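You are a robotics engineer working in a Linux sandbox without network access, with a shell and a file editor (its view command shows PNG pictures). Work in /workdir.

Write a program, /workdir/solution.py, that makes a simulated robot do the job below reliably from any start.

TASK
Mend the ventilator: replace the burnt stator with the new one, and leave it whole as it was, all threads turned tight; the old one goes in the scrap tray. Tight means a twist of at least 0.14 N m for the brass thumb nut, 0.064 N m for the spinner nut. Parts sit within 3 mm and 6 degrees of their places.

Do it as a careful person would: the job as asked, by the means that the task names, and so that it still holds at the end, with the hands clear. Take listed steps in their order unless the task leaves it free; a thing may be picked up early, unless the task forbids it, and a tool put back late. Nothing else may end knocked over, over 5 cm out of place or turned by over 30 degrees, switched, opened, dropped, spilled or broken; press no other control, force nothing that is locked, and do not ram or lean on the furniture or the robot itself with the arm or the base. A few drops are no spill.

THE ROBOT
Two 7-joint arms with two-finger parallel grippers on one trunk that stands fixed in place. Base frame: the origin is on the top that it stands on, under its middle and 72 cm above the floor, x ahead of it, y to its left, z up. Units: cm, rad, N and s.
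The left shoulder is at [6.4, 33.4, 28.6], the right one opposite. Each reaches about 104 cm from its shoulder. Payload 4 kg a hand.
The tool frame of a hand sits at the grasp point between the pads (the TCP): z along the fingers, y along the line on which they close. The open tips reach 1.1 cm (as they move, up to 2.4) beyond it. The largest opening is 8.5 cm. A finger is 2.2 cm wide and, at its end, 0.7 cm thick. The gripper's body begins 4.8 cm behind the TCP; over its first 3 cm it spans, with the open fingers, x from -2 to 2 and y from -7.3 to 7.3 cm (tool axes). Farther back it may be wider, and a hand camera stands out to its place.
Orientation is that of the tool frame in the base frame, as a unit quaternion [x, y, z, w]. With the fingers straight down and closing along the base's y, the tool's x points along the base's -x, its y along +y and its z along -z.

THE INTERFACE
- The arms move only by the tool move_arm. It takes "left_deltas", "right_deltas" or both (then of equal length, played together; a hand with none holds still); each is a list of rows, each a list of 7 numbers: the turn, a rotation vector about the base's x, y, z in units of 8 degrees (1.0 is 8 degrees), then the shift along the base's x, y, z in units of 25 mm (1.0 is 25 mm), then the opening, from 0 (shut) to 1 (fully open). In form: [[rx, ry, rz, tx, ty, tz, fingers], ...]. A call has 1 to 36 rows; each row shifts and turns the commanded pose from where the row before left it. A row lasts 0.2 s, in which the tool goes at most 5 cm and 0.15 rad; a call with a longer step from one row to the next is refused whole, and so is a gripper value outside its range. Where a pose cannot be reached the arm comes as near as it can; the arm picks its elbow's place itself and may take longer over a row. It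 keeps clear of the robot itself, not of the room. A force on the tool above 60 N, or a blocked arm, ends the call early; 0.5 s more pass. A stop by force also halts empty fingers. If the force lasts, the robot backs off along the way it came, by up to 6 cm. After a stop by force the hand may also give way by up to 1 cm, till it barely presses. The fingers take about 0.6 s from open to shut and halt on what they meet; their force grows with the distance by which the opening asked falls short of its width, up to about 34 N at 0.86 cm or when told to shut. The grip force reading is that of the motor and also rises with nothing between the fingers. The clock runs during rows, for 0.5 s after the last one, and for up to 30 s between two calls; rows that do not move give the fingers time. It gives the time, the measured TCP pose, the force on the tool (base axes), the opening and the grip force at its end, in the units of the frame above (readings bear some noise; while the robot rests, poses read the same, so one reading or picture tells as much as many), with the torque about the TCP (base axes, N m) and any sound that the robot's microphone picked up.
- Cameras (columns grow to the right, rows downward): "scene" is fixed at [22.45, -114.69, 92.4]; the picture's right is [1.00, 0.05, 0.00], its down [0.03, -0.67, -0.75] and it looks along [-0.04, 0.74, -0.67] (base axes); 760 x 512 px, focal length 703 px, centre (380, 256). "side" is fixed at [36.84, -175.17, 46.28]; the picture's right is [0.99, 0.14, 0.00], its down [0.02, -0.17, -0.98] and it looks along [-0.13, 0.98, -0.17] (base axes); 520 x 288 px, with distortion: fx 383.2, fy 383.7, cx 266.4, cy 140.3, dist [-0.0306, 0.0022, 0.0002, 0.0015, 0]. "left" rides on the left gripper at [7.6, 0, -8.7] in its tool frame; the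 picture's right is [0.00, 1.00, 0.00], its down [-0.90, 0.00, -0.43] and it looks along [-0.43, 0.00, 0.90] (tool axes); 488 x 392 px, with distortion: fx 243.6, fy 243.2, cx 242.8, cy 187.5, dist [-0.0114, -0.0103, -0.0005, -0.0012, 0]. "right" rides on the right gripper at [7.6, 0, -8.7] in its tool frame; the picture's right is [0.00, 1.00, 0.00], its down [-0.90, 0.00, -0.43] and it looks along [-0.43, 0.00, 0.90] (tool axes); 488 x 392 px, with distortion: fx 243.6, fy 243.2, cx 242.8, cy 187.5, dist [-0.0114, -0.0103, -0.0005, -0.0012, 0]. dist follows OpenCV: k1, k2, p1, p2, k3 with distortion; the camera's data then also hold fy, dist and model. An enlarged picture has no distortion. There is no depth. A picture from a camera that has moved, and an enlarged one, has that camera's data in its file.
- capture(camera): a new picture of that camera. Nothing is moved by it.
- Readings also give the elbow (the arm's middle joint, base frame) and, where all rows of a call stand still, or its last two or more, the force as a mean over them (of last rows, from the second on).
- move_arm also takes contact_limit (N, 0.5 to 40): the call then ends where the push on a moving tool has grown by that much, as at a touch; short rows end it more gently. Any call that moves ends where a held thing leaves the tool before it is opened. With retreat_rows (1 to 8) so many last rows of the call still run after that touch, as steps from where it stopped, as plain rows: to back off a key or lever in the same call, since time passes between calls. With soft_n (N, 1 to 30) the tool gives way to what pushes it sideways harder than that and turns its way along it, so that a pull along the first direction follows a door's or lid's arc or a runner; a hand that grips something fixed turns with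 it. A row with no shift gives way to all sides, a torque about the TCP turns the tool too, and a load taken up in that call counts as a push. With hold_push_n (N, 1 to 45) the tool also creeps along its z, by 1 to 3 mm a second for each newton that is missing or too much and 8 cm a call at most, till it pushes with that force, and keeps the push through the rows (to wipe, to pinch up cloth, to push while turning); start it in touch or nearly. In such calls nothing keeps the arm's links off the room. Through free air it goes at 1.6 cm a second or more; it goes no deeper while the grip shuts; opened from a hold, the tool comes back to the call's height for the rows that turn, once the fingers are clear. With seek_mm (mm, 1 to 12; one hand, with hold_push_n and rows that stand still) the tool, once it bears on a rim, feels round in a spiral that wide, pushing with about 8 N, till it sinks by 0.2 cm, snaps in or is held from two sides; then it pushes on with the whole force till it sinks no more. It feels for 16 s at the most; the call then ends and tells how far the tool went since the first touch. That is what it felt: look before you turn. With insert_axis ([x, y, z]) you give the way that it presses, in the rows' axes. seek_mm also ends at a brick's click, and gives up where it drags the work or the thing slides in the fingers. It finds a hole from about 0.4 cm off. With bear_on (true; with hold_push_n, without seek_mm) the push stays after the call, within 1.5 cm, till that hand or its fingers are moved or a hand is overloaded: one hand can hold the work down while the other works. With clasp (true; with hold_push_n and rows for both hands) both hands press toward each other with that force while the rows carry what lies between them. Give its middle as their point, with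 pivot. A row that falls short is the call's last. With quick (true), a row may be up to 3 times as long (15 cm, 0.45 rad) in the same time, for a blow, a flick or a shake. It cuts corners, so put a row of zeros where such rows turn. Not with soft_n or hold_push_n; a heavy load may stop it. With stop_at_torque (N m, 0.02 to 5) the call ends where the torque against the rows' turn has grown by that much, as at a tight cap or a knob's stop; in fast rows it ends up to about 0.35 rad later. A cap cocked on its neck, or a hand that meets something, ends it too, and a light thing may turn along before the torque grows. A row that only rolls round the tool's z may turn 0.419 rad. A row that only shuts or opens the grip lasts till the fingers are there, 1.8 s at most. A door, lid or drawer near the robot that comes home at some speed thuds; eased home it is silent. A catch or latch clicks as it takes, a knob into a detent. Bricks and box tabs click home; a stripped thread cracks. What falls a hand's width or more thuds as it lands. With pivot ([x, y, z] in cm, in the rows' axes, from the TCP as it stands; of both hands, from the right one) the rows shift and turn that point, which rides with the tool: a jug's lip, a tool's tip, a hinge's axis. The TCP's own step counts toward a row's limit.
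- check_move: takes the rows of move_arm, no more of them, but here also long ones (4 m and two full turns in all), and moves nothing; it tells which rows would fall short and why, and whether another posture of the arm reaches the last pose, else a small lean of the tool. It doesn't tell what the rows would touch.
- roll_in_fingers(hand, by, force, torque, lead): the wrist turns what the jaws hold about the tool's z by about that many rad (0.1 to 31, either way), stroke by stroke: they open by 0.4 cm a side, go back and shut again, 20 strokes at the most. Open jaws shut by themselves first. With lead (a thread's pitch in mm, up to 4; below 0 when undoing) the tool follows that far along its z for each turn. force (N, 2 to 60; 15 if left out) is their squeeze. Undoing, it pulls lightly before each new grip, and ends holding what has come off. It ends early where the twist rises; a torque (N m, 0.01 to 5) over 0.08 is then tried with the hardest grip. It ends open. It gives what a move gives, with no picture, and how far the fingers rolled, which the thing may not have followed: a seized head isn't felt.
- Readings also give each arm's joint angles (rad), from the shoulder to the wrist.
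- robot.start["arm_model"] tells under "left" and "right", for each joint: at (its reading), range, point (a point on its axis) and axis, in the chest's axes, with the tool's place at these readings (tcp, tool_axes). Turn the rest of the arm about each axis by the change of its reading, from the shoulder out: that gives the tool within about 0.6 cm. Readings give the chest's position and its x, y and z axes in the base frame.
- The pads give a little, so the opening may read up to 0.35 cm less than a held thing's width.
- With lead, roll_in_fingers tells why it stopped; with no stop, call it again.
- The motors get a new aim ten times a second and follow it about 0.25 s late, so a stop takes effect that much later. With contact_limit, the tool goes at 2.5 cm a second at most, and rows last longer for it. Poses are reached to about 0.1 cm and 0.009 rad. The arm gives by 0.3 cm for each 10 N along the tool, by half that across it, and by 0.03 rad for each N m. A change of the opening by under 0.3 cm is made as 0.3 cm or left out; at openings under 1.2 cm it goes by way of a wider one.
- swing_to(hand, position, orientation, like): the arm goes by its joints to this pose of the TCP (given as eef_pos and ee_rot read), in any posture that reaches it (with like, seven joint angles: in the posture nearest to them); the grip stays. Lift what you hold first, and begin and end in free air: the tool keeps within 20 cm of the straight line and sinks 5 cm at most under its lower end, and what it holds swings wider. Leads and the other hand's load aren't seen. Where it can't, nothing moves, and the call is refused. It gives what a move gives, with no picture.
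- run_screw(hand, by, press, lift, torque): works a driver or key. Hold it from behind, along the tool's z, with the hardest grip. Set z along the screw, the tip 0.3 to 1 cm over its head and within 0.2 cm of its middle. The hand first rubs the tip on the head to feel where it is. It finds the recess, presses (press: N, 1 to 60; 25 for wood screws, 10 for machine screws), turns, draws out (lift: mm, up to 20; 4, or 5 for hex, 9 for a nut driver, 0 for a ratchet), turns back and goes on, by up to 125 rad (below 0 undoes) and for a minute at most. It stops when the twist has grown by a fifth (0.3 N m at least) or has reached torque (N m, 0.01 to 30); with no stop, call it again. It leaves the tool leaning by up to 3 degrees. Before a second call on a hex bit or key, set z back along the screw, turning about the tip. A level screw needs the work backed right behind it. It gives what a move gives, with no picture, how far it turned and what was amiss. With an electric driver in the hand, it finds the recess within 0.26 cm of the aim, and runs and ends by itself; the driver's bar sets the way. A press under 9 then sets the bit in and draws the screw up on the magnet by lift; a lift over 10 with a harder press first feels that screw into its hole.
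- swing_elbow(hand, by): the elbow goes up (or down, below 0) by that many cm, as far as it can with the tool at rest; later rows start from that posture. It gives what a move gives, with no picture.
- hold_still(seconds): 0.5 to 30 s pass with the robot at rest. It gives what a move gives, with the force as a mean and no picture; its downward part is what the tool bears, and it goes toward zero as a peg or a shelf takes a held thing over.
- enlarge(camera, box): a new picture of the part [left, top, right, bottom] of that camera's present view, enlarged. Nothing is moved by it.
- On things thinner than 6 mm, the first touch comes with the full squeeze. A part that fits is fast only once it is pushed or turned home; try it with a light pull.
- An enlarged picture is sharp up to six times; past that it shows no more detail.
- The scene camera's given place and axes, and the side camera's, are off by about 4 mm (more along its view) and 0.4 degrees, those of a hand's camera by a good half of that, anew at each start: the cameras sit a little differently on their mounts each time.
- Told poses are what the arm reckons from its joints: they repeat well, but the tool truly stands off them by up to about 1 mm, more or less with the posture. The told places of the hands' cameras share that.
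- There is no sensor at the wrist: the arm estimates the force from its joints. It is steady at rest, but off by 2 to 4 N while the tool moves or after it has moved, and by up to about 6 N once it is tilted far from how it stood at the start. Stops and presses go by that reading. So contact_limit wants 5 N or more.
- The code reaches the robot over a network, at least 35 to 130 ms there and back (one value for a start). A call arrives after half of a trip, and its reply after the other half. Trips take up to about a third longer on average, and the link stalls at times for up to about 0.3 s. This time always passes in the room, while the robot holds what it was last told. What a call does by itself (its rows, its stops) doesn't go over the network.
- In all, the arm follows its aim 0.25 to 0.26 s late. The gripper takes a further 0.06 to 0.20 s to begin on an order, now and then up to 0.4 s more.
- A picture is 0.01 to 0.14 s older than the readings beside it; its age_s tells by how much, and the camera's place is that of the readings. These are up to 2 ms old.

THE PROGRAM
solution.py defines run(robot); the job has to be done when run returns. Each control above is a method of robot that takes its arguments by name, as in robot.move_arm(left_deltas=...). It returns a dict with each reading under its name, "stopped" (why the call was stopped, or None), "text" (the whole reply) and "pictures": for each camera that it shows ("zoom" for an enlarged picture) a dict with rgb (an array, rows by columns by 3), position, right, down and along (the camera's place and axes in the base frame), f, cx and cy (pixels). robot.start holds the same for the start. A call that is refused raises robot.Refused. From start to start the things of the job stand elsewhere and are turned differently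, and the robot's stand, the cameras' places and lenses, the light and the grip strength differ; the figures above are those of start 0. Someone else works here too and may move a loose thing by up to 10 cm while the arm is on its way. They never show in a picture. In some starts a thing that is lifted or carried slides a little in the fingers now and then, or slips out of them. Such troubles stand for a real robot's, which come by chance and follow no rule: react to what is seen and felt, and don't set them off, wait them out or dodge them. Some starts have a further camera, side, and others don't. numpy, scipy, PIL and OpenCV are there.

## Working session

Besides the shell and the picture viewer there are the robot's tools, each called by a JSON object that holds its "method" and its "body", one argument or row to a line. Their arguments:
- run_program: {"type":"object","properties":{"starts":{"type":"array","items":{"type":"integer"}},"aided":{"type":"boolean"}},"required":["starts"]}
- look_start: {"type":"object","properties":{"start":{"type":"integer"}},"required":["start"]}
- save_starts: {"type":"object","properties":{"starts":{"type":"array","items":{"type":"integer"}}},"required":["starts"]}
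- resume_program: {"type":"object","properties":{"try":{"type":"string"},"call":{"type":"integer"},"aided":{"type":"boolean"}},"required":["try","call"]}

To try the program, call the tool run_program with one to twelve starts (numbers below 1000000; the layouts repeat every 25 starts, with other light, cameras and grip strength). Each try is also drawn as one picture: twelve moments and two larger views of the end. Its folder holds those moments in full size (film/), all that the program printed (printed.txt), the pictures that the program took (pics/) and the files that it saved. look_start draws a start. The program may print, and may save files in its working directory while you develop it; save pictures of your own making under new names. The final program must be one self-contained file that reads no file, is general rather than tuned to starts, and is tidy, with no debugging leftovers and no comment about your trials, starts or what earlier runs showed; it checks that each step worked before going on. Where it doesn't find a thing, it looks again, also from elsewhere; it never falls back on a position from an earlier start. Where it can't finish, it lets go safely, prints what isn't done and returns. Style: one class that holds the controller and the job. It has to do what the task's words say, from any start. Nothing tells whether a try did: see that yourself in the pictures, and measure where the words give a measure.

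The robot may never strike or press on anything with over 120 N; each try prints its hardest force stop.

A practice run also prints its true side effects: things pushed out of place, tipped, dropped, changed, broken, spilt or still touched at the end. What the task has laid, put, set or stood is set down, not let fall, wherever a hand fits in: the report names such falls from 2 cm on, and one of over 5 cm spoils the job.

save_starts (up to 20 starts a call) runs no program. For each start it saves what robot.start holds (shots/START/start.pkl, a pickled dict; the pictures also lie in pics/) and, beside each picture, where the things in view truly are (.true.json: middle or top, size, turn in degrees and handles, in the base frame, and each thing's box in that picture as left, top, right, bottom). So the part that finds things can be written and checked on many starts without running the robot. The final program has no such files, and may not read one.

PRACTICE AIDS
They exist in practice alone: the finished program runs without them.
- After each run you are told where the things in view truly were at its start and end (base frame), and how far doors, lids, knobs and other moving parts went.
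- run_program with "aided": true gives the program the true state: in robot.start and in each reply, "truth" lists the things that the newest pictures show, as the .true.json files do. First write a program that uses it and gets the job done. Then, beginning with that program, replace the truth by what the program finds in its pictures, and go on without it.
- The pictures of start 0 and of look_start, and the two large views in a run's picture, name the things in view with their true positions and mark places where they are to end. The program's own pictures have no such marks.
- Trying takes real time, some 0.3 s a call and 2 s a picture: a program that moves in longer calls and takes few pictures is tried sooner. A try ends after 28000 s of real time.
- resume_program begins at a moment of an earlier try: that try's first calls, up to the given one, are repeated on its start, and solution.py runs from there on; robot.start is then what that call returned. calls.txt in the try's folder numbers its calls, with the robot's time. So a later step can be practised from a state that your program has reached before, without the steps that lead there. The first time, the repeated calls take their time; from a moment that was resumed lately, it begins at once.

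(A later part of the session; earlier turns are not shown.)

```bash
cd /workdir && cat src/10_head.py src/70_job.py
```

```text
"""Mend the ventilator: swap its burnt stator for the new one and build it up again.

Lengths are in cm and angles in degrees, unless a name or a comment says otherwise.
A pose is a place and a rotation matrix; a part's place is the middle of its underside.
"""
from collections import Counter
from contextlib import suppress
from functools import cache
from itertools import combinations, product
from types import SimpleNamespace

import cv2
import numpy as np
from scipy import ndimage
from scipy.optimize import least_squares, minimize
from scipy.sparse.csgraph import dijkstra
from scipy.spatial.transform import Rotation


class Mender:
    """The controller and the job."""

    HANDS = ("left", "right")
    UP = np.array([0.0, 0.0, 1.0])
    FULL_GAP, NUDGE_GAP, SQUEEZE = 8.5, 0.5, 0.25
    # The mast between the arms, as spheres: x, y, z, radius.
    MAST = np.array([(0, 0, 2.5, 5.2)]
                    + [(x, y, 9.8, 1.9) for x in (-8, -5, -2, 1, 4, 6.5) for y in (-1.7, 1.7)]
                    + [(-0.27 * (z - 10), 0, z, 2.3) for z in range(12, 80, 3)])
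    BENCH_LOW, BENCH_HIGH, CELL = np.array([-30.0, -85.0]), np.array([45.0, 85.0]), 0.5

    # The ventilator. seat: height of a part's underside when it is built in; width: between the
    # fingers; hold and floor: the height at which they take it and the lowest that they may reach;
    # period: the turn after which it looks the same; leans: how the hand may lean at the motor;
    # tilts: the greatest tilt that is looked for after a fall.
    PARTS = {kind: SimpleNamespace(**dict(zip(
        ("seat", "height", "radius", "width", "hold", "floor", "period", "leans", "tilts"), row))) for kind, row in {
        "spinner": (13.8, 2.3, 1.6, 3.2, 0.9, 0.25, 30, (0,), 180),
        "impeller": (10.4, 3.4, 9.4, 3.96, 3.1, 2.43, 360, (0, -18, 18), 90),
        "collar": (8.8, 1.4, 1.05, 2.12, 0.9, 0.22, 30, (0,), 90),
        "nut": (7.4, 1.8, 1.1, 2.2, 1.3, 0.69, 30, (0, 6, -6), 180),
        "shell": (5.2, 3.6, 4.9, 2.12, 3.1, 2.42, 180, (0,), 180),
        "stator": (2.15, 4.3, 4.9, 7.4, 2.0, 1.35, 90, (-60, -47), 90)}.items()}
    STACK = ("shell", "second nut", "first nut", "collar", "impeller", "spinner")
    # Holds on a part that lies anyhow: height on its axis, width, the bearings along which the fingers
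    # may close (none: along the axis) and how far they may point off the axis.
    HOLDS = {"spinner": [(0.65, 3.2, range(0, 180, 3), 180), (1.1, 2.3, (), 180)],
             "impeller": [(2.9, 3.96, range(0, 180, 3), 20)],
             "collar": [(0.7, 2.12, range(0, 180, 3), 180), (0.7, 1.4, (), 180)],
             "nut": [(1.25, 2.2, range(0, 180, 3), 180), (0.9, 1.8, (), 180)],
             "shell": [(2.9, 2.12, range(0, 180, 3), 20), (1.1, 7.36, range(-6, 99, 3), 180)],
             "stator": [(2.2, 7.4, (0, 90), 180)]}
    # Threads: turns from first catch to tight, rise per turn, the hand's sweep, twist to tighten in N m.
    THREADS = {"spinner": SimpleNamespace(turns=3.0, pitch=0.08, sweep=120.0, twist=0.11),
               "nut": SimpleNamespace(turns=6.0, pitch=0.1, sweep=96.0, twist=0.24)}
    STUDS = {"first nut": np.array([2.93, -2.93, 0.0]), "second nut": np.array([-2.93, 2.93, 0.0])}
    BASE_TOP, STUD_TOP, SHAFT_TOP, CLEAR, TRAY_FLOOR = 2.3, 8.8, 13.8, 15.2, 0.4
    BLADE_GAP, KEY_PLAY = 42.0, 19.0
    # Edges to be seen, as upright prisms: x, y, radius, bottom, top and, if not round, the half
    # lengths of the straight sides. One without height is a hole's mouth or a flat disc; it faces
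    # up, or down where its bottom is None.
    SHAPES = {
        "spinner": [(0, 0, 1.55, -0.05, 1.33), (0, 0, 0.3, None, 0.0)],
        "impeller": [(0, 0, 2.0, 1.9, 3.4), (0, 0, 0.28, 3.4, 3.4)],
        "collar": [(0, 0, 1.05, 0.0, 1.4), (0, 0, 0.53, 1.4, 1.4), (0, 0, 0.53, None, 0.0)],
        "nut": [(0, 0, 1.03, 0.7, 1.8), (0, 0, 0.6, 0.0, 0.7), (0, 0, 0.33, 1.8, 1.8), (0, 0, 0.33, None, 0.0)],
        "shell": [(0, 0, 3.68, 0.0, 2.22), (0, 0, 1.08, 2.2, 3.6)]
                 + [(x, -x, radius, *face) for x in (-2.95, 2.95) for radius in (0.73, 0.35) for face in ((2.2, 2.2), (None, 2.0))]
                 + [(2.4 * np.cos(angle), 2.4 * np.sin(angle), 0.44, 2.2, 2.2) for angle in np.radians(range(45, 405, 60))],
        "stator": [(0, 0, 0.64, 1.3, 3.11, 3.03, 3.03)] + [(x, y, 0.37, 3.11, 3.11) for x in (-2.93, 2.93) for y in (-2.93, 2.93)],
        "tray": [(0, 0, 1.2, 2.53, 2.53, 5.76, 5.76)],
        "base": [(0, 0, 0.05, 0.0, 2.3, 6.45, 7.47), (0, 0, 1.57, 13.8, 15.1), (0, 0, 2.0, 13.8, 13.8)]
                + [(x, y, 0.4, 2.35, 2.35) for x in (-5.32, 5.32) for y in (-6.33, 6.33)],
        "studs": [(x, -x, *rod) for x in (-2.95, 2.95) for rod in ((0.29, 5.3, 8.68), (0.2, 8.8, 8.8))]
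                 + [(0, 0, 1.95, 5.55, 5.55), (0, 0, 0.7, 6.0, 6.0)],
        "stud": [(0, 0, 0.29, 7.4, 8.7), (0, 0, 0.2, 8.8, 8.8), (0, 0, 0.74, 7.4, 7.4)],
        "shaft": [(0, 0, 0.4, 10.2, 12.4), (0, 0, 0.24, 12.4, 13.67), (0, 0, 0.15, 13.8, 13.8)]}
    DOME = (0.61, 1.76)  # the spinner's cap: height of its sphere's middle, and radius
    # tint and leeway: colour, as the difference from the bench's; shade: dark or bright; ring and level: where
    # on the thing that colour shows; beyond: the radius from which it no longer does; field: the radius
    # of a close look; sure: the least agreement with its edges that counts as seeing it.
    LOOKS = {kind: SimpleNamespace(**dict(zip(
        ("tint", "leeway", "shade", "ring", "level", "beyond", "field", "sure"), row))) for kind, row in {
        "spinner": ((-0.09, -0.39), (0.09, 0.14), 1, (0.0, 1.4), 1.3, 2.3, 3.2, 0.26),
        "impeller": ((-0.85, -0.53), (0.55, 0.3), 0, (0.0, 8.0), 1.3, 11.0, 4.4, 0.38),
        "collar": ((-0.11, -0.47), (0.12, 0.19), -1, (0.5, 1.0), 1.2, 1.7, 2.7, 0.4),
        "nut": ((0.06, 0.48), (0.19, 0.35), 0, (0.3, 1.0), 1.6, 1.7, 2.7, 0.36),
        "shell": ((-0.12, -0.48), (0.09, 0.14), 1, (0.0, 3.5), 2.0, 5.2, 6.4, 0.38),
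        "burnt stator": ((-0.03, -0.42), (0.15, 0.19), -1, (2.4, 3.6), 3.2, 5.6, 6.4, 0.34),
        "new stator": ((0.62, 0.35), (0.4, 0.5), 0, (2.3, 3.1), 3.9, 4.0, 6.4, 0.34),
        "tray": ((0.7, -0.5), (0.4, 0.3), 0, (0.0, 7.0), 1.6, 10.5, 12.0, 0.25)}.items()}

    class Slipped(Exception):
        """The part has left the fingers."""

    class Blocked(Exception):
        """The arm cannot get to a pose."""

    def __init__(self, robot):
        self.robot = robot
        self.now = robot.start
        chest = np.array(self.now["chest position"], float)
        self.arm = {}
        for hand, side in zip(self.HANDS, (1, -1)):
            model = robot.start["arm_model"][hand]
            axes = np.array(model["axis"], float)
            self.arm[hand] = SimpleNamespace(
                at=np.array(model["at"]), range=np.array(model["range"]),
                points=np.array(model["point"]) + chest,
                axes=axes / np.linalg.norm(axes, axis=1, keepdims=True),
                tcp=np.array(model["tcp"]) + chest,
                tool=Rotation.from_matrix(np.array(model["tool_axes"]).T).as_matrix(),
                side=side, home=(np.array([38.0, 55.0 * side, 32.0]), self.tool(34 * side)),
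                aim=self.pose(hand), gap=self.now[hand + "_finger_gap"], mount=np.zeros(6), held=None, barred=[], trail=[],
                tint=np.array([0.14, 0.56]))
        for hand, arm in self.arm.items():
            arm.resting = self.spheres(hand, self.postures(hand, arm.home[0][None], arm.home[1][None])[0])
        self.cells = self.grid(self.BENCH_LOW, self.BENCH_HIGH, self.CELL)
        self.bare = np.zeros(self.cells.shape[:2], bool)
        self.columns, self.sides, self.front = np.zeros((0, 4)), np.array([-43.0, 43.0]), self.BENCH_HIGH[0]
        self.things, self.seats, self.reserved, self.blades_at_first = {}, {}, {}, 0.0
        # Parts on their seats, nuts that may hold on their threads, nuts tightened, parts not known to stand well.
        self.built, self.fast, self.tight, self.lost, self.scrapped = set(), set(), set(), [], False
        self.worker, self.helper = self.HANDS

    # ------------------------------------------------------------------ threads

    def stroke(self, name):
        """The widest and easiest stroke with which the worker can turn a nut: its middle yaw, lean and rolls."""
        yaws, rated = self.yaw(self.seats[name]) + np.arange(0, 360, 6.0), []
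        for lean in (0, 3, -3, 6, -6):
            middles = self.grip_ease(name, self.worker, lean, self.things[name][0], yaws, True)
            for (yaw, ease), half in product(zip(yaws, middles), range(int(self.THREADS[self.kind(name)].sweep / 2), 23, -6)):
                if np.isfinite(ease) and (name == "spinner" or abs(self.wrap(yaw - yaws[0], 180)) + half < 49):
                    rolls = np.linspace(-half, half, 1 + int(np.ceil(half / 12)))
                    rated.append((ease + half / 8 - abs(lean) / 4, SimpleNamespace(name=name, yaw=yaw, lean=lean, rolls=rolls)))
        for _, stroke in sorted(rated, key=lambda item: -item[0]):
            poses = self.on_nut(stroke, stroke.rolls)
            wrist = self.postures(self.worker, *poses)[0][:, 6]
            ease = self.ease(self.worker, *poses, self.part(name).width + 0.8, self.motor())
            if np.isfinite(ease).all() and np.abs(wrist).max() < 2.85 and np.ptp(wrist) < 3.0:
                return stroke
        raise RuntimeError("no hand can turn the %s" % name)

    def on_nut(self, stroke, roll=0.0):
        """The tool pose on a nut at a point of a stroke; an array of rolls gives arrays."""
        place, turn = self.grip_pose(stroke.name, self.things[stroke.name][0], stroke.yaw, stroke.lean)
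        return place + np.zeros(np.shape(roll) + (3,)), turn @ self.spin(-roll)

    def bar_blades(self, stroke):
        """Put the helper's shut fingers between two blades, so that the rotor cannot turn. Returns whether they are there."""
        fan, hand = self.things["base"][0], self.helper
        turning = self.postures(self.worker, *self.on_nut(stroke, stroke.rolls))[0]
        rival = self.spheres(self.worker, turning, self.opening(self.part("spinner").width))
        poses = []
        for gap, skew, lean in product((0, 120, 240), (0, -15, 15, -30, 30), (50, 40, 60)):
            side = self.yaw(self.things["impeller"]) + self.BLADE_GAP + gap
            turn = self.tool(side + skew, lean)
            poses.append((fan + 7.2 * self.heading(side) + 10.3 * self.UP - self.tip(0) * turn[:, 2], turn, abs(skew) / 60))
        places, turns, skews = map(np.array, zip(*poses))
        ease = self.ease(hand, places, turns, 0.0, self.motor(), rival) - skews
        if not np.isfinite(ease).any():
            raise RuntimeError("no hand can hold the impeller")
        pose = places[np.argmax(ease)], turns[np.argmax(ease)]
        try:
            self.travel(hand, (pose[0] + 4.0 * self.UP - 4.0 * pose[1][:, 2], pose[1]), 0.0)
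        except self.Blocked:
            self.arm[hand].barred.append(pose)
            return False
        if self.glide(hand, pose, stride=0.5, contact_limit=9):
            return True
        self.free_blades()
        return False

    def free_blades(self):
        """Take the helper's fingers out from between the blades, if they are there."""
        arm = self.arm[self.helper]
        if arm.gap == 0.0:
            self.shift(self.helper, 4.0 * self.UP - 4.0 * arm.aim[1][:, 2], stride=1.0)
            self.rest(self.helper)

    def start_turning(self, name):
        """Set the worker's open fingers round a nut on its thread. Returns the stroke, or None if they did not get there."""
        stroke = self.stroke(name)
        if self.reach_for(name, self.worker, stroke.lean, stroke.yaw):
            if name != "spinner" or self.bar_blades(stroke):
                return stroke
            self.glide(self.worker, self.backed(self.on_nut(stroke)), stride=1.5)
        return None

    def stop_turning(self, stroke):
        """Take the hands off a nut."""
        self.free_blades()
        self.glide(self.worker, self.on_nut(stroke), gap=self.part(stroke.name).width + 0.8)
        self.glide(self.worker, self.backed(self.on_nut(stroke)), stride=1.5)

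    def engaged(self, name):
        """By how many turns a nut is on its thread."""
        return (self.entry(name)[2] - self.things[name][0][2]) / self.THREADS[self.kind(name)].pitch

    def wind(self, stroke, turns, squeeze):
        """Turn a nut stroke by stroke, following its thread; turns above zero undo it. Returns False if the hand is stopped."""
        name, rolls = stroke.name, stroke.rolls * np.sign(turns)
        width, place = self.part(name).width, self.things[name][0]
        self.glide(self.worker, self.on_nut(stroke, rolls[0]), gap=width + 0.7)
        for _ in range(int(np.ceil(abs(turns) * 360 / (np.ptp(stroke.rolls) - 3.0)))):
            steps = [(*self.on_nut(stroke, roll), width - squeeze) for roll in rolls]
            steps.append((*steps[-1][:2], width + 0.7))
            rise = self.THREADS[self.kind(name)].pitch * (rolls[-1] - rolls[0]) / 360
            place[2] = np.clip(place[2] + rise, self.seats[name][0][2], self.entry(name)[2])
            if not self.play(self.worker, steps + [(*self.on_nut(stroke, roll), width + 0.7) for roll in rolls[-2::-1]]):
                self.grip(self.worker, width + 0.7)
                return False
        return True

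    def comes_off(self, stroke):
        """Try a nut with a light pull and leave it where it was."""
        hand, width = self.worker, self.part(stroke.name).width
        self.glide(hand, self.on_nut(stroke), gap=width + 0.7)
        self.grip(hand, width - 1.0)
        free = self.shift(hand, 0.6 * self.UP, stride=0.1, contact_limit=6)
        missing = self.now[hand + "_finger_gap"] < width - 0.6
        if not missing:
            self.glide(hand, self.on_nut(stroke), stride=0.2)
        self.grip(hand, width + 0.7)
        return free or missing

    def undo(self, name):
        """Unscrew a nut until it yields to a light pull."""
        if stroke := self.start_turning(name):
            for extra in (0.3, 0.7, 1.5, 3.0):
                if not self.wind(stroke, self.engaged(name) + extra, 0.6):
                    break
                if self.comes_off(stroke):
                    self.fast.discard(name)
                    break
            self.stop_turning(stroke)

    def tighten(self, stroke):
        """Turn a nut until the twist has risen. Returns whether it is tight."""
        hand, name = self.worker, stroke.name
        for _ in range(14):
            self.glide(hand, self.on_nut(stroke, stroke.rolls[-1] - 3.0), gap=self.part(name).width + 0.7)
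            self.now = self.robot.roll_in_fingers(hand=hand, by=float(np.radians(min(86.0, np.ptp(stroke.rolls) - 6.0))),
                                                  force=15.0, torque=self.THREADS[self.kind(name)].twist)
            self.arm[hand].aim, self.arm[hand].gap = self.pose(hand), self.now[hand + "_finger_gap"]
            if "torque asked for" in (self.now["stopped"] or ""):
                self.things[name][0][2] = self.seats[name][0][2]
                return not self.comes_off(stroke)
        return False

    def centre_impeller(self, stroke):
        """Tightening leaves the shaft at one end of its play in the hub: turn it to the middle, and both to where they stood."""
        hand, width, roll = self.worker, self.part("spinner").width, stroke.rolls[0]

        def blades():
            sector = self.hand_yaw(hand) + np.array([-60.0, 60.0])
            return self.blade_yaw([self.snap(hand)], self.seats["impeller"][0], self.blades_at_first, sector)

        def turn(by):
            end = np.clip(roll + by, stroke.rolls[0], min(stroke.rolls[0] + 56.0, stroke.rolls[-1]))
            self.glide(hand, self.on_nut(stroke, end))
            return end

        self.glide(hand, self.on_nut(stroke, roll), gap=width + 0.7)
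        self.grip(hand, width - 0.6)
        centred = blades() - roll - self.KEY_PLAY
        for _ in range(5):
            missing = self.wrap(blades() - roll - centred, 120)
            if missing < 1.5:
                break
            roll = turn(missing)
        roll = turn(-10.0)
        self.free_blades()
        self.glide(hand, self.on_nut(stroke, max(roll + self.blades_at_first - blades(), stroke.rolls[0] - 12.0)))
        self.grip(hand, width + 0.7)

    def screw_on(self, name):
        """Run a nut down its thread and tighten it; one that does not get tight is taken off for a new start."""
        if stroke := self.start_turning(name):
            self.fast.add(name)
            turns = self.THREADS[self.kind(name)].turns - (0.5 if name == "spinner" else 0.0)
            wound = self.wind(stroke, min(self.engaged(name) - turns, 0.0), 0.4)
            if wound and self.tighten(stroke):
                self.tight.add(name)
                if name == "spinner":
                    self.centre_impeller(stroke)
            self.stop_turning(stroke)
            if wound and name not in self.tight:
                self.undo(name)
                if name in self.built - self.fast:
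                    self.park(name)

    # ------------------------------------------------------------------ the job

    def park(self, name, onward=None):
        """Take a part off the motor, or from where it stands, and stand it on a free place."""
        self.reserved.pop(name, None)
        if name not in self.built and (name in self.lost or not self.graspable(name)):
            self.lose(name)
            return
        plan = self.plan_parking(name, onward)
        name, (grip, landing) = (name, plan) if plan else self.make_room(name, onward)
        if self.take(name, *grip):
            self.put_aside(grip[0], landing)

    def loose(self):
        """The parts that wait on the bench."""
        return {"new stator", *self.STACK} & set(self.things) - self.built

    def make_room(self, name, onward):
        """Another part whose place is needed for this one, and the plan for moving it away."""
        for other in sorted(self.loose() - {name}, key=lambda other: (self.part(other).radius, other)):
            pose = self.things.pop(other)
            plan = self.plan_parking(name, onward)
            self.things[other] = pose
            if plan:
                self.reserved[name] = plan[1][0]
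                if plan := self.plan_parking(other):
                    return other, plan
                del self.reserved[name]
        raise RuntimeError("no hand can move the %s to a free place" % name)

    def in_tray(self, name):
        return np.abs(self.compose(self.invert(self.things["tray"]), self.things[name])[0]).max() < 2.8

    def scrap(self, name):
        """Stand a part in the tray."""
        self.search("tray")
        place, turn = self.things["tray"]
        plan = self.plan_carry(name, (place + self.UP * self.TRAY_FLOOR, turn), self.ways(name, name in self.built), False)
        if plan is None:
            self.scrapped = self.in_tray(name)
            if not self.scrapped:
                self.park(name)
        elif self.take(name, *plan[0]):
            hand, (goal, yaw) = plan[0][0], plan[1]
            self.travel(hand, self.carrying(hand, goal + 4.5 * self.UP, yaw))
            view = self.snap(hand)
            there = self.tray_as_booked(view) or self.sight(view, "tray") and np.linalg.norm(self.things["tray"][0] - place) < 1.0
            self.scrapped = there and self.set_down(hand, goal, yaw) and self.in_tray(name) and name not in self.lost

    def install(self, name):
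        """Fetch a part from the bench and seat it on the motor."""
        plan = self.plan_carry(name, self.seats[name], self.ways(name), True)
        if plan is None:
            self.park(name, self.onward(name))
            return
        (hand, lean, yaw), (place, end_yaw) = plan
        self.rest(self.other(hand))
        self.travel(hand, self.backed(self.grip_pose(name, place, end_yaw, lean)), self.opening(self.part(name).width))
        self.inspect_seat(hand, name)
        if self.take(name, hand, lean, yaw):
            missing = self.yaw(self.seats[name]) - end_yaw + self.arm[hand].held.twist
            self.insert(hand, end_yaw + self.wrap(missing, self.part(name).period))

    def next_step(self):
        """The step that is due, as a method and its argument; None when the job is done."""
        for hand, arm in self.arm.items():
            if arm.held:
                return self.put_aside, hand
        if self.lost:
            return self.regain, self.lost[-1]
        for name in reversed(self.STACK):
            if name in self.built and "burnt stator" in self.built:
                return self.undo if name in self.fast else self.park, name
        if not self.scrapped:
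            return self.scrap, "burnt stator"
        for name in ("new stator", *self.STACK):
            if name not in self.built:
                return self.install, name
            if self.kind(name) in self.THREADS and name not in self.tight:
                return self.screw_on, name
        return None

    def unbar(self):
        """Forget which poses the arms have failed to reach. Returns whether there were any."""
        barred = any(arm.barred for arm in self.arm.values())
        for arm in self.arm.values():
            arm.barred.clear()
        return barred

    def withdraw(self):
        """Take the empty hands out to their sides."""
        self.free_blades()
        for hand in sorted(self.HANDS, key=lambda hand: self.arm[hand].aim[0][2], reverse=True):
            if not self.arm[hand].held:
                self.rest(hand)

    def attempt(self, step, argument):
        """Take a step; where only poses that failed before are left for it, the arms start afresh from their sides."""
        try:
            step(argument)
        except RuntimeError:
            if not self.unbar():
                raise
            self.withdraw()

    def mend(self):
        """The whole job; a step that has not worked is due again."""
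        self.survey()
        for name in ("impeller", "shell"):
            if plan := self.plan_parking(name):
                self.reserved[name] = plan[1][0]
        visits = Counter()
        while step := self.next_step():
            stage = frozenset(self.built), len(self.fast), len(self.tight), self.scrapped
            if not visits[stage]:
                self.unbar()
            visits[stage] += 1
            if visits[stage] > 20:
                raise RuntimeError("the step %s (%s) fails again and again" % (step[0].__name__, step[1]))
            with suppress(self.Slipped, self.Blocked):
                self.attempt(*step)
        self.withdraw()

    def give_up(self, reason):
        """Set down what is held, take the hands away and say what is left to do."""
        for hand, arm in self.arm.items():
            try:
                if arm.held:
                    self.put_aside(hand)
                if arm.aim[0][2] < 24.0:
                    self.grip(hand, min(self.FULL_GAP, self.now[hand + "_finger_gap"] + 1.0))
                    self.shift(hand, 8.0 * self.UP, stride=1.0, contact_limit=15)
                self.rest(hand)
            except (RuntimeError, self.Blocked, self.Slipped, self.robot.Refused):
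                print("The %s hand could not be taken clear." % hand)
        print("The ventilator is not mended: %s." % reason)


def run(robot):
    mender = Mender(robot)
    try:
        mender.mend()
    except (RuntimeError, Mender.Blocked, Mender.Slipped, robot.Refused) as trouble:
        mender.give_up(trouble)
```

```bash
cd /workdir && cat src/20_arm.py src/30_move.py
```

```text
    # ------------------------------------------------------------------ geometry

    @staticmethod
    def spin(angle):
        """Rotation about the vertical; an array of angles gives an array of them."""
        return Rotation.from_rotvec(np.multiply.outer(angle, [0.0, 0.0, 1.0]), degrees=True).as_matrix()

    @staticmethod
    def heading(angle):
        return np.array([np.cos(np.radians(angle)), np.sin(np.radians(angle)), 0.0])

    @staticmethod
    def bearing(vector):
        return float(np.degrees(np.arctan2(vector[1], vector[0])))

    @staticmethod
    def wrap(angle, period=360.0):
        return (angle + period / 2) % period - period / 2

    @classmethod
    def yaw(cls, pose):
        return cls.bearing(pose[1][:, 1]) - 90.0

    @staticmethod
    def compose(outer, inner):
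        return outer[0] + outer[1] @ inner[0], outer[1] @ inner[1]

    @staticmethod
    def invert(pose):
        return -pose[1].T @ pose[0], pose[1].T

    @classmethod
    def tool(cls, yaw, lean=0.0):
        """Fingers down, camera toward yaw; the hand leans toward (+) or away from (-) the camera."""
        tip = Rotation.from_euler("y", lean, degrees=True).as_matrix()
        return cls.spin(yaw) @ tip @ np.diag([1.0, -1.0, -1.0])

    @staticmethod
    def tip(gap):
        """How far the finger tips reach beyond the TCP at this opening."""
        return float(np.sqrt(5.715 ** 2 - (gap / 2 - 0.49) ** 2) - 3.25)

    @staticmethod
    def kind(name):
        return name.split()[-1]

    def part(self, name):
        return self.PARTS[self.kind(name)]

    def middle(self, name, pose):
        return pose[0] + pose[1][:, 2] * self.part(name).height / 2

    def depth(self, name, tilt):
        """How far a tilted part reaches below its middle, at the most."""
        part = self.part(name)
        return abs(np.cos(np.radians(tilt))) * part.height / 2 + abs(np.sin(np.radians(tilt))) * part.radius

    @staticmethod
    def tilt(pose):
        return float(np.degrees(np.arccos(np.clip(pose[1][2, 2], -1, 1))))

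    def bulk(self, name, pose):
        """A part at a pose as spheres: their centres and their radii."""
        part = self.part(name)
        ring = [self.heading(angle) * (part.radius - part.height / 2) for angle in range(0, 360, 24)]
        return self.middle(name, pose) + (ring + [np.zeros(3)]) @ pose[1].T, np.full(len(ring) + 1, part.height / 2)

    # ------------------------------------------------------------------ arm model

    def pose(self, hand):
        return (np.array(self.now[hand + "_eef_pos"], float),
                Rotation.from_quat(self.now[hand + "_ee_rot"]).as_matrix())

    def joints(self, hand):
        return np.array(self.now[hand + "_joint angles"], float)

    def hand_yaw(self, hand):
        return self.yaw(self.arm[hand].aim) + 180.0

    def other(self, hand):
        return self.HANDS[1 - self.HANDS.index(hand)]

    def chain(self, hand, q):
        """Tool poses, joint points and joint axes for a batch of postures."""
        arm = self.arm[hand]
        turn, shift = np.tile(np.eye(3), (len(q), 1, 1)), np.zeros((len(q), 3))
        points, axes = [], []
        for point, axis, angle in zip(arm.points, arm.axes, (q - arm.at).T):
            points.append(turn @ point + shift)
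            axes.append(turn @ axis)
            step = Rotation.from_rotvec(axes[-1] * angle[:, None]).as_matrix()
            turn = step @ turn
            shift = np.einsum("nij,nj->ni", step, shift - points[-1]) + points[-1]
        return turn @ arm.tcp + shift, turn @ arm.tool, np.stack(points, 1), np.stack(axes, 1)

    def solve(self, hand, places, turns, seeds, rounds=25):
        """Postures for a batch of tool poses, and which of the poses they reach."""
        low, high = self.arm[hand].range.T + np.array([[0.05], [-0.05]])
        q = np.array(seeds, float)
        for _ in range(rounds):
            place, turn, points, axes = self.chain(hand, q)
            twist = Rotation.from_matrix(turns @ turn.transpose(0, 2, 1)).as_rotvec()
            error = np.hstack([places - place, 30 * twist])
            reached = np.linalg.norm(error, axis=1) < 0.1
            if reached.all():
                break
            jacobian = np.concatenate([np.cross(axes, place[:, None] - points), 30 * axes], 2)
            for _ in range(2):
                square = jacobian.transpose(0, 2, 1) @ jacobian + 4 * np.eye(6)
                step = (jacobian @ np.linalg.solve(square, error[..., None]))[..., 0]
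                jacobian[((q <= low) & (step < 0)) | ((q >= high) & (step > 0))] = 0.0
            step *= 0.4 / np.maximum(0.4, np.abs(step).max(1, keepdims=True))
            q = np.clip(q + step, low, high)
        return q, reached

    def spare(self, hand, q):
        """How far the joints are from their ends, in rad; the elbow's swivel can make up for the last one."""
        low, high = self.arm[hand].range.T
        return np.minimum(np.minimum(q - low, high - q)[:, :6].min(1), 1.2 - np.abs(np.sin(q[:, 1]) * q[:, 2]))

    def wrists(self, hand, places, turns):
        """The wrist's middle, seen from the shoulder, for a batch of tool poses."""
        arm = self.arm[hand]
        return places - np.linalg.norm(arm.tcp - arm.points[5]) * turns[:, :, 2] - arm.points[1]

    def postures(self, hand, places, turns):
        """Elbow-up postures for a batch of tool poses, found from a straight, unturned arm."""
        wrists = self.wrists(hand, places, turns)
        seeds = np.tile([0.0, 0.45, 0.0, 1.7, 0.0, 1.0, 0.0], (len(places), 1))
        seeds[:, 0] = np.arctan2(wrists[:, 1], wrists[:, 0]) * np.sign(self.arm[hand].axes[0, 2])
        _, turn, _, axes = self.chain(hand, seeds)
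        swivel = Rotation.from_matrix(turns @ turn.transpose(0, 2, 1)).as_quat(canonical=True)
        seeds[:, 6] = np.clip(2 * np.arctan2((swivel[:, :3] * axes[:, 6]).sum(1), swivel[:, 3]), -3, 3)
        q, reached = self.solve(hand, places, turns, seeds)
        wound = np.flatnonzero(np.abs(q[:, 6]) > 2.99)
        if len(wound):
            seeds = q[wound] * [1, 1, 1, 1, 1, 1, -1]
            other, found = self.solve(hand, places[wound], turns[wound], seeds)
            better = found & (~reached[wound] | (np.abs(other[:, 2]) < np.abs(q[wound, 2])))
            q[wound[better]], reached[wound[better]] = other[better], True
        return q, reached

    def body(self, hand, q, gap):
        """Spheres round the hand and round the links, for a batch of postures."""
        half, tip = gap / 2, self.tip(gap)
        side = [(0, half + 0.4, tip - 1.1, 1.1), (0, half + 0.7, tip - 2.9, 1.3),
                (0, half + 1.5, tip - 4.9, 1.9), (0, 3.7 + 0.42 * half, tip - 7.4, 1.7),
                (0, 5.0 + 0.22 * half, -9.0, 1.7), (6.0, 2.6, -15.6, 2.6)]
        balls = np.array(side + [(x, -y, z, r) for x, y, z, r in side]
                         + [(0, 0, -7.4, 2.8), (0, 0, -11, 4.0), (8.3, 0, -10.1, 2.1), (-4.3, 0, -11, 1.9),
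                            (0, 0, -15, 4.2), (0, 0, -19, 4.4), (0, 0, -23, 4.4), (0, 0, -27, 4.8)])
        place, turn, points, _ = self.chain(hand, q)
        centres = place[:, None] + balls[:, :3] @ turn.transpose(0, 2, 1)
        along = np.linspace(0, 1, 7)[None, :, None]
        links = np.concatenate([points[:, a, None] * (1 - along) + points[:, b, None] * along
                                for a, b in ((1, 3), (3, 5))], 1)
        return (centres, balls[:, 3]), (links, np.repeat([6.0, 5.0], 7))

    def spheres(self, hand, q=None, gap=FULL_GAP):
        """The arm in these postures, or as it stands now, as spheres: x, y, z, radius."""
        if q is None:
            q, gap = self.joints(hand)[None], self.now[hand + "_finger_gap"]
        return np.vstack([np.c_[centres.reshape(-1, 3), np.tile(radii, len(q))]
                          for centres, radii in self.body(hand, q, gap)])

    def load(self, hand, q):
        """Spheres round the held part, for a batch of postures."""
        held = self.arm[hand].held
        centres, radii = self.bulk(held.name, held.pose)
        place, turn = self.chain(hand, q)[:2]
        return place[:, None] + centres @ turn.transpose(0, 2, 1), radii

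    @staticmethod
    def apart(centres, radii, balls):
        distance = np.linalg.norm(centres[:, :, None] - balls[:, :3], axis=3)
        return (distance - radii[:, None] - balls[:, 3]).min((1, 2))

    @staticmethod
    def above(centres, radii, columns):
        """Least distance from spheres to upright columns (x, y, radius, top)."""
        out = np.linalg.norm(centres[:, :, None, :2] - columns[:, :2], axis=3) - columns[:, 2]
        over = centres[:, :, None, 2] - columns[:, 3]
        distance = np.hypot(np.maximum(out, 0), np.maximum(over, 0)) + np.minimum(np.maximum(out, over), 0)
        return (distance - radii[:, None]).min((1, 2))

    def outline(self, name):
        """A known thing as upright columns: x, y, radius, top."""
        kind, (place, turn) = self.kind(name), self.things[name]
        if turn[2, 2] < 0.999:
            centres, radii = self.bulk(name, (place, turn))
            return np.c_[centres[:, :2], radii, centres[:, 2] + radii]
        if kind == "base":
            shape = [(x, y, 2.2, self.BASE_TOP) for x in (-4.6, -1.5, 1.5, 4.6) for y in (-5.6, -2.8, 0, 2.8, 5.6)]
        elif kind == "rotor":
            shape = [(0, 0, 3.7, 6.0), (0, 0, 0.5, self.SHAFT_TOP)]
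            shape += [(*stud[:2], 0.5, self.STUD_TOP) for stud in self.STUDS.values()]
        elif kind == "tray":
            shape = [(*(self.spin(side) @ [6.6, along, 0])[:2], 0.7, 2.5)
                     for side in (0, 90, 180, 270) for along in np.arange(-6.4, 6.5, 1.6)] + [(0, 0, 6.5, -2.0)]
        elif kind == "stator":
            shape = [(0, 0, 3.7, 4.3)] + [(x, y, 1.3, 3.2) for x in (-2.5, 2.5) for y in (-2.5, 2.5)]
        else:
            part = self.part(name)
            shape = [(0, 0, part.radius, min(part.height, 2.3)), (0, 0, part.width / 2, part.height)]
        shape = np.array(shape, float)
        return np.c_[place[:2] + shape[:, :2] @ turn[:2, :2].T, shape[:, 2], place[2] + shape[:, 3]]

    def obstacles(self, skip=()):
        """Columns for the arms' feet, for known things and for whatever else stands on the bench."""
        feet = [(*arm.points[0, :2], 4.8, 30.0) for arm in self.arm.values()]
        return np.vstack([feet, self.columns] + [self.outline(name) for name in self.things if name not in skip])

    def within_sides(self, places):
        return np.minimum(places[..., 1] - self.sides[0], self.sides[1] - places[..., 1])

    def within_edges(self, places):
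        """How far these places lie from the nearest of the bench's front and side edges."""
        return np.minimum(self.front - places[..., 0], self.within_sides(places))

    def clearance(self, hand, q, gap, skip=(), rival=None):
        """Free room round the arm and its load for a batch of postures."""
        robot = np.vstack([self.MAST + [0, 0, 0, 0.7], self.spheres(self.other(hand)) if rival is None else rival])
        columns, room = self.obstacles(skip), []
        for batch in np.array_split(q, 1 + len(q) // 30):
            (centres, radii), (links, thick) = self.body(hand, batch, gap)
            own = np.linalg.norm(centres[:, :, None] - links[:, None, :3], axis=3) - radii[:, None] - thick[0]
            gaps = [self.above(centres, radii, columns), self.apart(centres, radii, robot),
                    self.apart(links, thick, robot), own.min((1, 2)) - 0.5,
                    (centres[:, :, 2] - radii).min(1) + 1.5, links[:, :, 0].min(1) + 12.0, 40.0 * (batch[:, 1] + 0.32),
                    (self.within_sides(centres) + 25.0 - radii).min(1)]
            if self.arm[hand].held:
                gaps += [self.above(*self.load(hand, batch), columns), self.apart(*self.load(hand, batch), robot)]
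            room.append(np.min(gaps, axis=0))
        return np.concatenate(room)

    def ease(self, hand, places, turns, gap, skip=(), rival=None, margin=0.3):
        """How well the arm can take each of these poses: 0 at best, minus infinity where it cannot."""
        ease = np.full(len(places), -np.inf)
        span = np.linalg.norm(self.wrists(hand, places, turns), axis=1)
        usable = (span > 26.0) & (span < 71.5)
        for place, turn in self.arm[hand].barred:
            usable &= (np.linalg.norm(places - place, axis=1) > 3.0) | (np.abs(turns - turn).max((1, 2)) > 0.2)
        index = np.flatnonzero(usable)
        if len(index):
            q, reached = self.postures(hand, places[index], turns[index])
            spare = self.spare(hand, q)
            room = self.clearance(hand, q, gap, skip, self.arm[self.other(hand)].resting if rival is None else rival)
            cost = (3.0 - np.minimum(room, 3.0)) + 3 * np.maximum(0.6 - spare, 0) + 0.15 * np.abs(q[:, 6])
            ease[index] = np.where(reached & (room > margin) & (spare > 0.12), -cost, -np.inf)
        return ease

    # ------------------------------------------------------------------ motion

    @staticmethod
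    def between(start, end, stride=4.0, sweep=8.4):
        """Evenly spaced poses on the straight way from one pose to another, without the first."""
        shift = end[0] - start[0]
        twist = Rotation.from_matrix(end[1] @ start[1].T).as_rotvec()
        count = int(max(1, np.ceil(np.linalg.norm(shift) / stride),
                        np.ceil(np.degrees(np.linalg.norm(twist)) / sweep)))
        return [(start[0] + shift * part, Rotation.from_rotvec(twist * part).as_matrix() @ start[1])
                for part in np.arange(1, count + 1) / count]

    def rows(self, hand, steps):
        """(place, turn, gap) steps as the argument that move_arm takes."""
        rows, (place, turn) = [], self.arm[hand].aim
        for new_place, new_turn, gap in steps:
            twist = Rotation.from_matrix(new_turn @ turn.T).as_rotvec(degrees=True)
            rows.append(np.r_[twist / 8, (new_place - place) / 2.5, np.clip(gap / self.FULL_GAP, 0, 1)].round(7).tolist())
            place, turn = new_place, new_turn
        return {hand + "_deltas": rows}

    def play(self, hand, steps, **options):
        """Run (place, turn, gap) steps. Returns whether all of them were done."""
        arm = self.arm[hand]
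        for first in range(0, len(steps), 36):
            start, chunk = arm.aim, steps[first:first + 36]
            self.now = self.robot.move_arm(**self.rows(hand, chunk), **options)
            arm.aim, arm.gap = chunk[-1][:2], chunk[-1][2]
            cut_short = bool(self.now["stopped"]) or "out of reach" in self.now["text"]
            if cut_short:
                arm.aim = self.stopped_at(hand, start[0], arm.aim[0])
            self.check_hold(hand)
            if cut_short:
                return False
        return True

    def stopped_at(self, hand, start, end):
        """The commanded pose after a call that ended early: on its line, as far as the tool got."""
        place, turn = self.pose(hand)
        way = (end - start) / max(np.linalg.norm(end - start), 1e-9)
        on_line = start + way * ((place - start) @ way)
        aimed = self.arm[hand].aim[1]
        if np.linalg.norm(on_line - place) > 0.3 or Rotation.from_matrix(aimed @ turn.T).magnitude() > 0.03:
            return place, turn
        return on_line, aimed

    def check_hold(self, hand):
        """When the fingers have closed on the place where the part was, open them, rise and raise Slipped."""
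        held = self.arm[hand].held
        if held and self.now[hand + "_finger_gap"] < self.arm[hand].gap + self.SQUEEZE / 2:
            self.release(hand)
            self.lose(held.name)
            self.things[held.name][0][2] = 0.0
            self.grip(hand, self.opening(held.width))
            self.shift(hand, 6.0 * self.UP, stride=1.5)
            raise self.Slipped(held.name)

    def lose(self, name):
        """Note that a part has to be looked for and may have to be righted."""
        self.built.discard(name)
        self.lost = [other for other in self.lost if other != name] + [name]

    def release(self, hand):
        """Book the held part as standing where the hand has it now."""
        arm = self.arm[hand]
        place, turn = self.compose(self.pose(hand), arm.held.pose)
        self.things[arm.held.name] = place, self.spin(self.yaw((place, turn)))
        arm.held = None

    def glide(self, hand, *poses, gap=None, stride=4.0, **options):
        """Straight moves through these poses."""
        arm = self.arm[hand]
        gap = arm.gap if gap is None else gap
        steps, start = [], arm.aim
        for end in poses:
            steps += [(*pose, gap) for pose in self.between(start, end, stride)]
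            start = end
        return self.play(hand, steps, **options)

    def shift(self, hand, by, **options):
        place, turn = self.arm[hand].aim
        return self.glide(hand, (place + by, turn), **options)

    def settle(self, hand, pose):
        """Creep onto a pose until the readings agree with it."""
        for _ in range(3):
            error = pose[0] - self.pose(hand)[0]
            if np.linalg.norm(error[:2]) < 0.045 or np.linalg.norm(error) > 0.4:
                break
            self.shift(hand, 0.8 * error)

    def grip(self, hand, gap):
        """Drive the fingers to an opening and return the opening that they reach."""
        self.play(hand, [(*self.arm[hand].aim, gap)])
        return self.now[hand + "_finger_gap"]

    def sweep(self, hand, start, end):
        """The postures on the way from one to another when all joints turn evenly."""
        fine = np.linspace(start, end, 12)
        length = np.linalg.norm(np.diff(self.chain(hand, fine)[0], axis=0), axis=1).sum()
        return np.linspace(start, end, 2 + int(max(length / 2.0, np.abs(end - start).max() / 0.12)))

    def waypoints(self, hand, goal):
        """The present and the goal's posture, then some passed lately, between the two, near them and out in the open."""
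        arm = self.arm[hand]
        ends = [self.solve(hand, arm.aim[0][None], arm.aim[1][None], self.joints(hand)[None])[0],
                self.postures(hand, goal[0][None], goal[1][None])[0]]
        seeds = np.repeat(np.linspace(*np.vstack(ends), 6), 4, axis=0)
        places, turns = self.chain(hand, seeds)[:2]
        places[:, 2] = max(arm.aim[0][2], goal[0][2]) + 1.2
        tries = [self.solve(hand, places + np.outer([-4, 0, 5, 10] * 6, [1, 0, 0]), turns, seeds)]
        shifts = np.array([(0, 0, 5), (0, 0, 10), (0, 0, 17), (6, 0, 8), (12, 0, 16),
                           (3, 7, 10), (3, -7, 10), (14, 10, 18), (14, -10, 18)])
        hubs = np.array(list(product((28, 42), np.arange(-15, 60, 18) * arm.side, (32,))))
        for (place, turn), q in zip((arm.aim, goal), ends):
            tries += [self.solve(hand, place + shifts, np.tile(turn, (len(shifts), 1, 1)), np.tile(q, (len(shifts), 1))),
                      self.postures(hand, hubs, np.tile(turn, (len(hubs), 1, 1)))]
        return np.vstack(ends + arm.trail[-5:] + [q[reached & (self.spare(hand, q) > 0.15)] for q, reached in tries])

    def route(self, hand, goal, gap, failed, margin):
        """The legs, as postures, of the shortest clear way to a pose; none where there is no way."""
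        nodes = self.waypoints(hand, goal)
        room = self.clearance(hand, nodes, gap)
        usable = (room > 0.5) | (np.arange(len(nodes)) < 2)
        nodes, room = nodes[usable], room[usable]
        places = self.chain(hand, nodes)[0]
        cost = 6.0 + np.linalg.norm(places[:, None] - places, axis=2) + 8 * np.abs(nodes[:, None] - nodes).max(2)
        if self.arm[hand].held:
            # A load is kept low and away from the bench's edge, in case it slips.
            risk = np.maximum(places[:, 2], 8.0) / 8.0 + np.maximum(8.0 - self.within_edges(places), 0) / 3.0
            cost *= risk[:, None] + risk
        for leg in failed:
            cost[np.ix_(*(np.abs(nodes - end).max(1) < 0.35 for end in leg[[0, -1]]))] = 0.0
        legs = {}
        while room[1] > -0.4:
            before = dijkstra(cost, indices=0, return_predecessors=True)[1]
            if before[1] < 0:
                break
            stops = [1]
            while stops[0]:
                stops.insert(0, before[stops[0]])
            pairs = list(zip(stops, stops[1:]))
            for a, b in (pair for pair in pairs if pair not in legs):
                leg = self.sweep(hand, nodes[a], nodes[b])
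                ramp = 0.1 * np.arange(len(leg)) - 0.3
                needed = np.minimum(margin, np.minimum(room[a] + ramp, room[b] + ramp[::-1]))
                if (self.clearance(hand, leg, gap) < needed).any():
                    cost[a, b] = 0.0
                    break
                legs[a, b] = leg
            else:
                return [legs[pair] for pair in pairs]
        return []

    def follow(self, hand, leg, gap, goal=None):
        """Lead the tool along the poses of these postures, in stretches that keep the elbow up."""
        poses = list(zip(*self.chain(hand, leg[1:])[:2]))
        poses = (poses[:-1] + [goal or poses[-1]])[::-1][::1 if self.arm[hand].held else 2][::-1]
        count = min(len(poses), 1 + int(max(np.ptp(leg[:, 0]) / 0.9, len(poses) / 36)))
        for stretch in np.array_split(np.arange(len(poses)), count):
            stretch = [poses[index] for index in stretch]
            if not (self.reaches(hand, stretch) and self.glide(hand, *stretch, gap=gap, stride=4.9)):
                return False
            self.raise_elbow(hand)
        self.arm[hand].trail.append(leg[[0, -1]])
        return True

    def reaches(self, hand, poses):
        """Ask the robot whether straight moves through these poses are within its reach."""
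        steps = [(*pose, self.arm[hand].gap) for pose in poses]
        return "fall short" not in self.robot.check_move(**self.rows(hand, steps))["text"]

    def travel(self, hand, goal, gap=None):
        """Go through free air to a pose, in the posture that suits it."""
        arm, failed = self.arm[hand], []
        gap = arm.gap if gap is None else gap
        self.raise_elbow(hand)
        for attempt in range(7):
            narrow = min(gap, arm.gap)
            width = self.now[hand + "_finger_gap"] if arm.held else narrow
            legs = self.route(hand, goal, width, failed, 1.3) or self.route(hand, goal, width, failed, 0.5)
            for leg in legs:
                if not self.follow(hand, leg, narrow, goal if leg is legs[-1] else None):
                    failed.append(leg)
                    break
            else:
                if legs:
                    if gap != narrow:
                        self.grip(hand, gap)
                    return
            if (attempt == 3 or not legs) and not self.unwind(hand):
                break
        arm.barred.append(goal)
        raise self.Blocked("the %s arm has no clear way" % hand)

    def unwind(self, hand):
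        """Get out of an awkward posture by a swing in the open. Returns whether the posture changed."""
        arm = self.arm[hand]
        if np.abs(self.postures(hand, arm.aim[0][None], arm.aim[1][None])[0] - self.joints(hand)).max() < 0.6:
            return False
        place, turn = arm.aim
        ways = [(np.r_[place[:2], max(place[2], 32.0)], turn), (np.array([max(place[0], 40.0), place[1], 34.0]), turn)]
        return self.reaches(hand, ways) and self.glide(hand, *ways) and self.swing(hand)

    def swing(self, hand):
        """Change to the usual posture for the present pose, which lies in the open. Returns whether it was done."""
        arm = self.arm[hand]
        like = self.postures(hand, arm.aim[0][None], arm.aim[1][None])[0][0]
        try:
            self.now = self.robot.swing_to(hand=hand, position=arm.aim[0].tolist(), like=like.tolist(),
                                           orientation=Rotation.from_matrix(arm.aim[1]).as_quat().tolist())
        except self.robot.Refused:
            return False
        arm.aim = self.pose(hand)
        self.check_hold(hand)
        return True

    def raise_elbow(self, hand):
        """Bring the elbow back up when it has wandered sideways."""
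        if abs(np.sin(self.joints(hand)[1:3]).prod()) > 0.14:
            self.now = self.robot.swing_elbow(hand=hand, by=25.0)
            self.check_hold(hand)

    def rest(self, hand):
        """Take an empty hand out to its side, clear of the bench and of the other arm."""
        arm = self.arm[hand]
        if np.linalg.norm(arm.aim[0] - arm.home[0]) > 1.0:
            self.travel(hand, arm.home, self.FULL_GAP)
            if np.abs(self.spheres(hand) - arm.resting).max() > 1.5:
                self.swing(hand)
```

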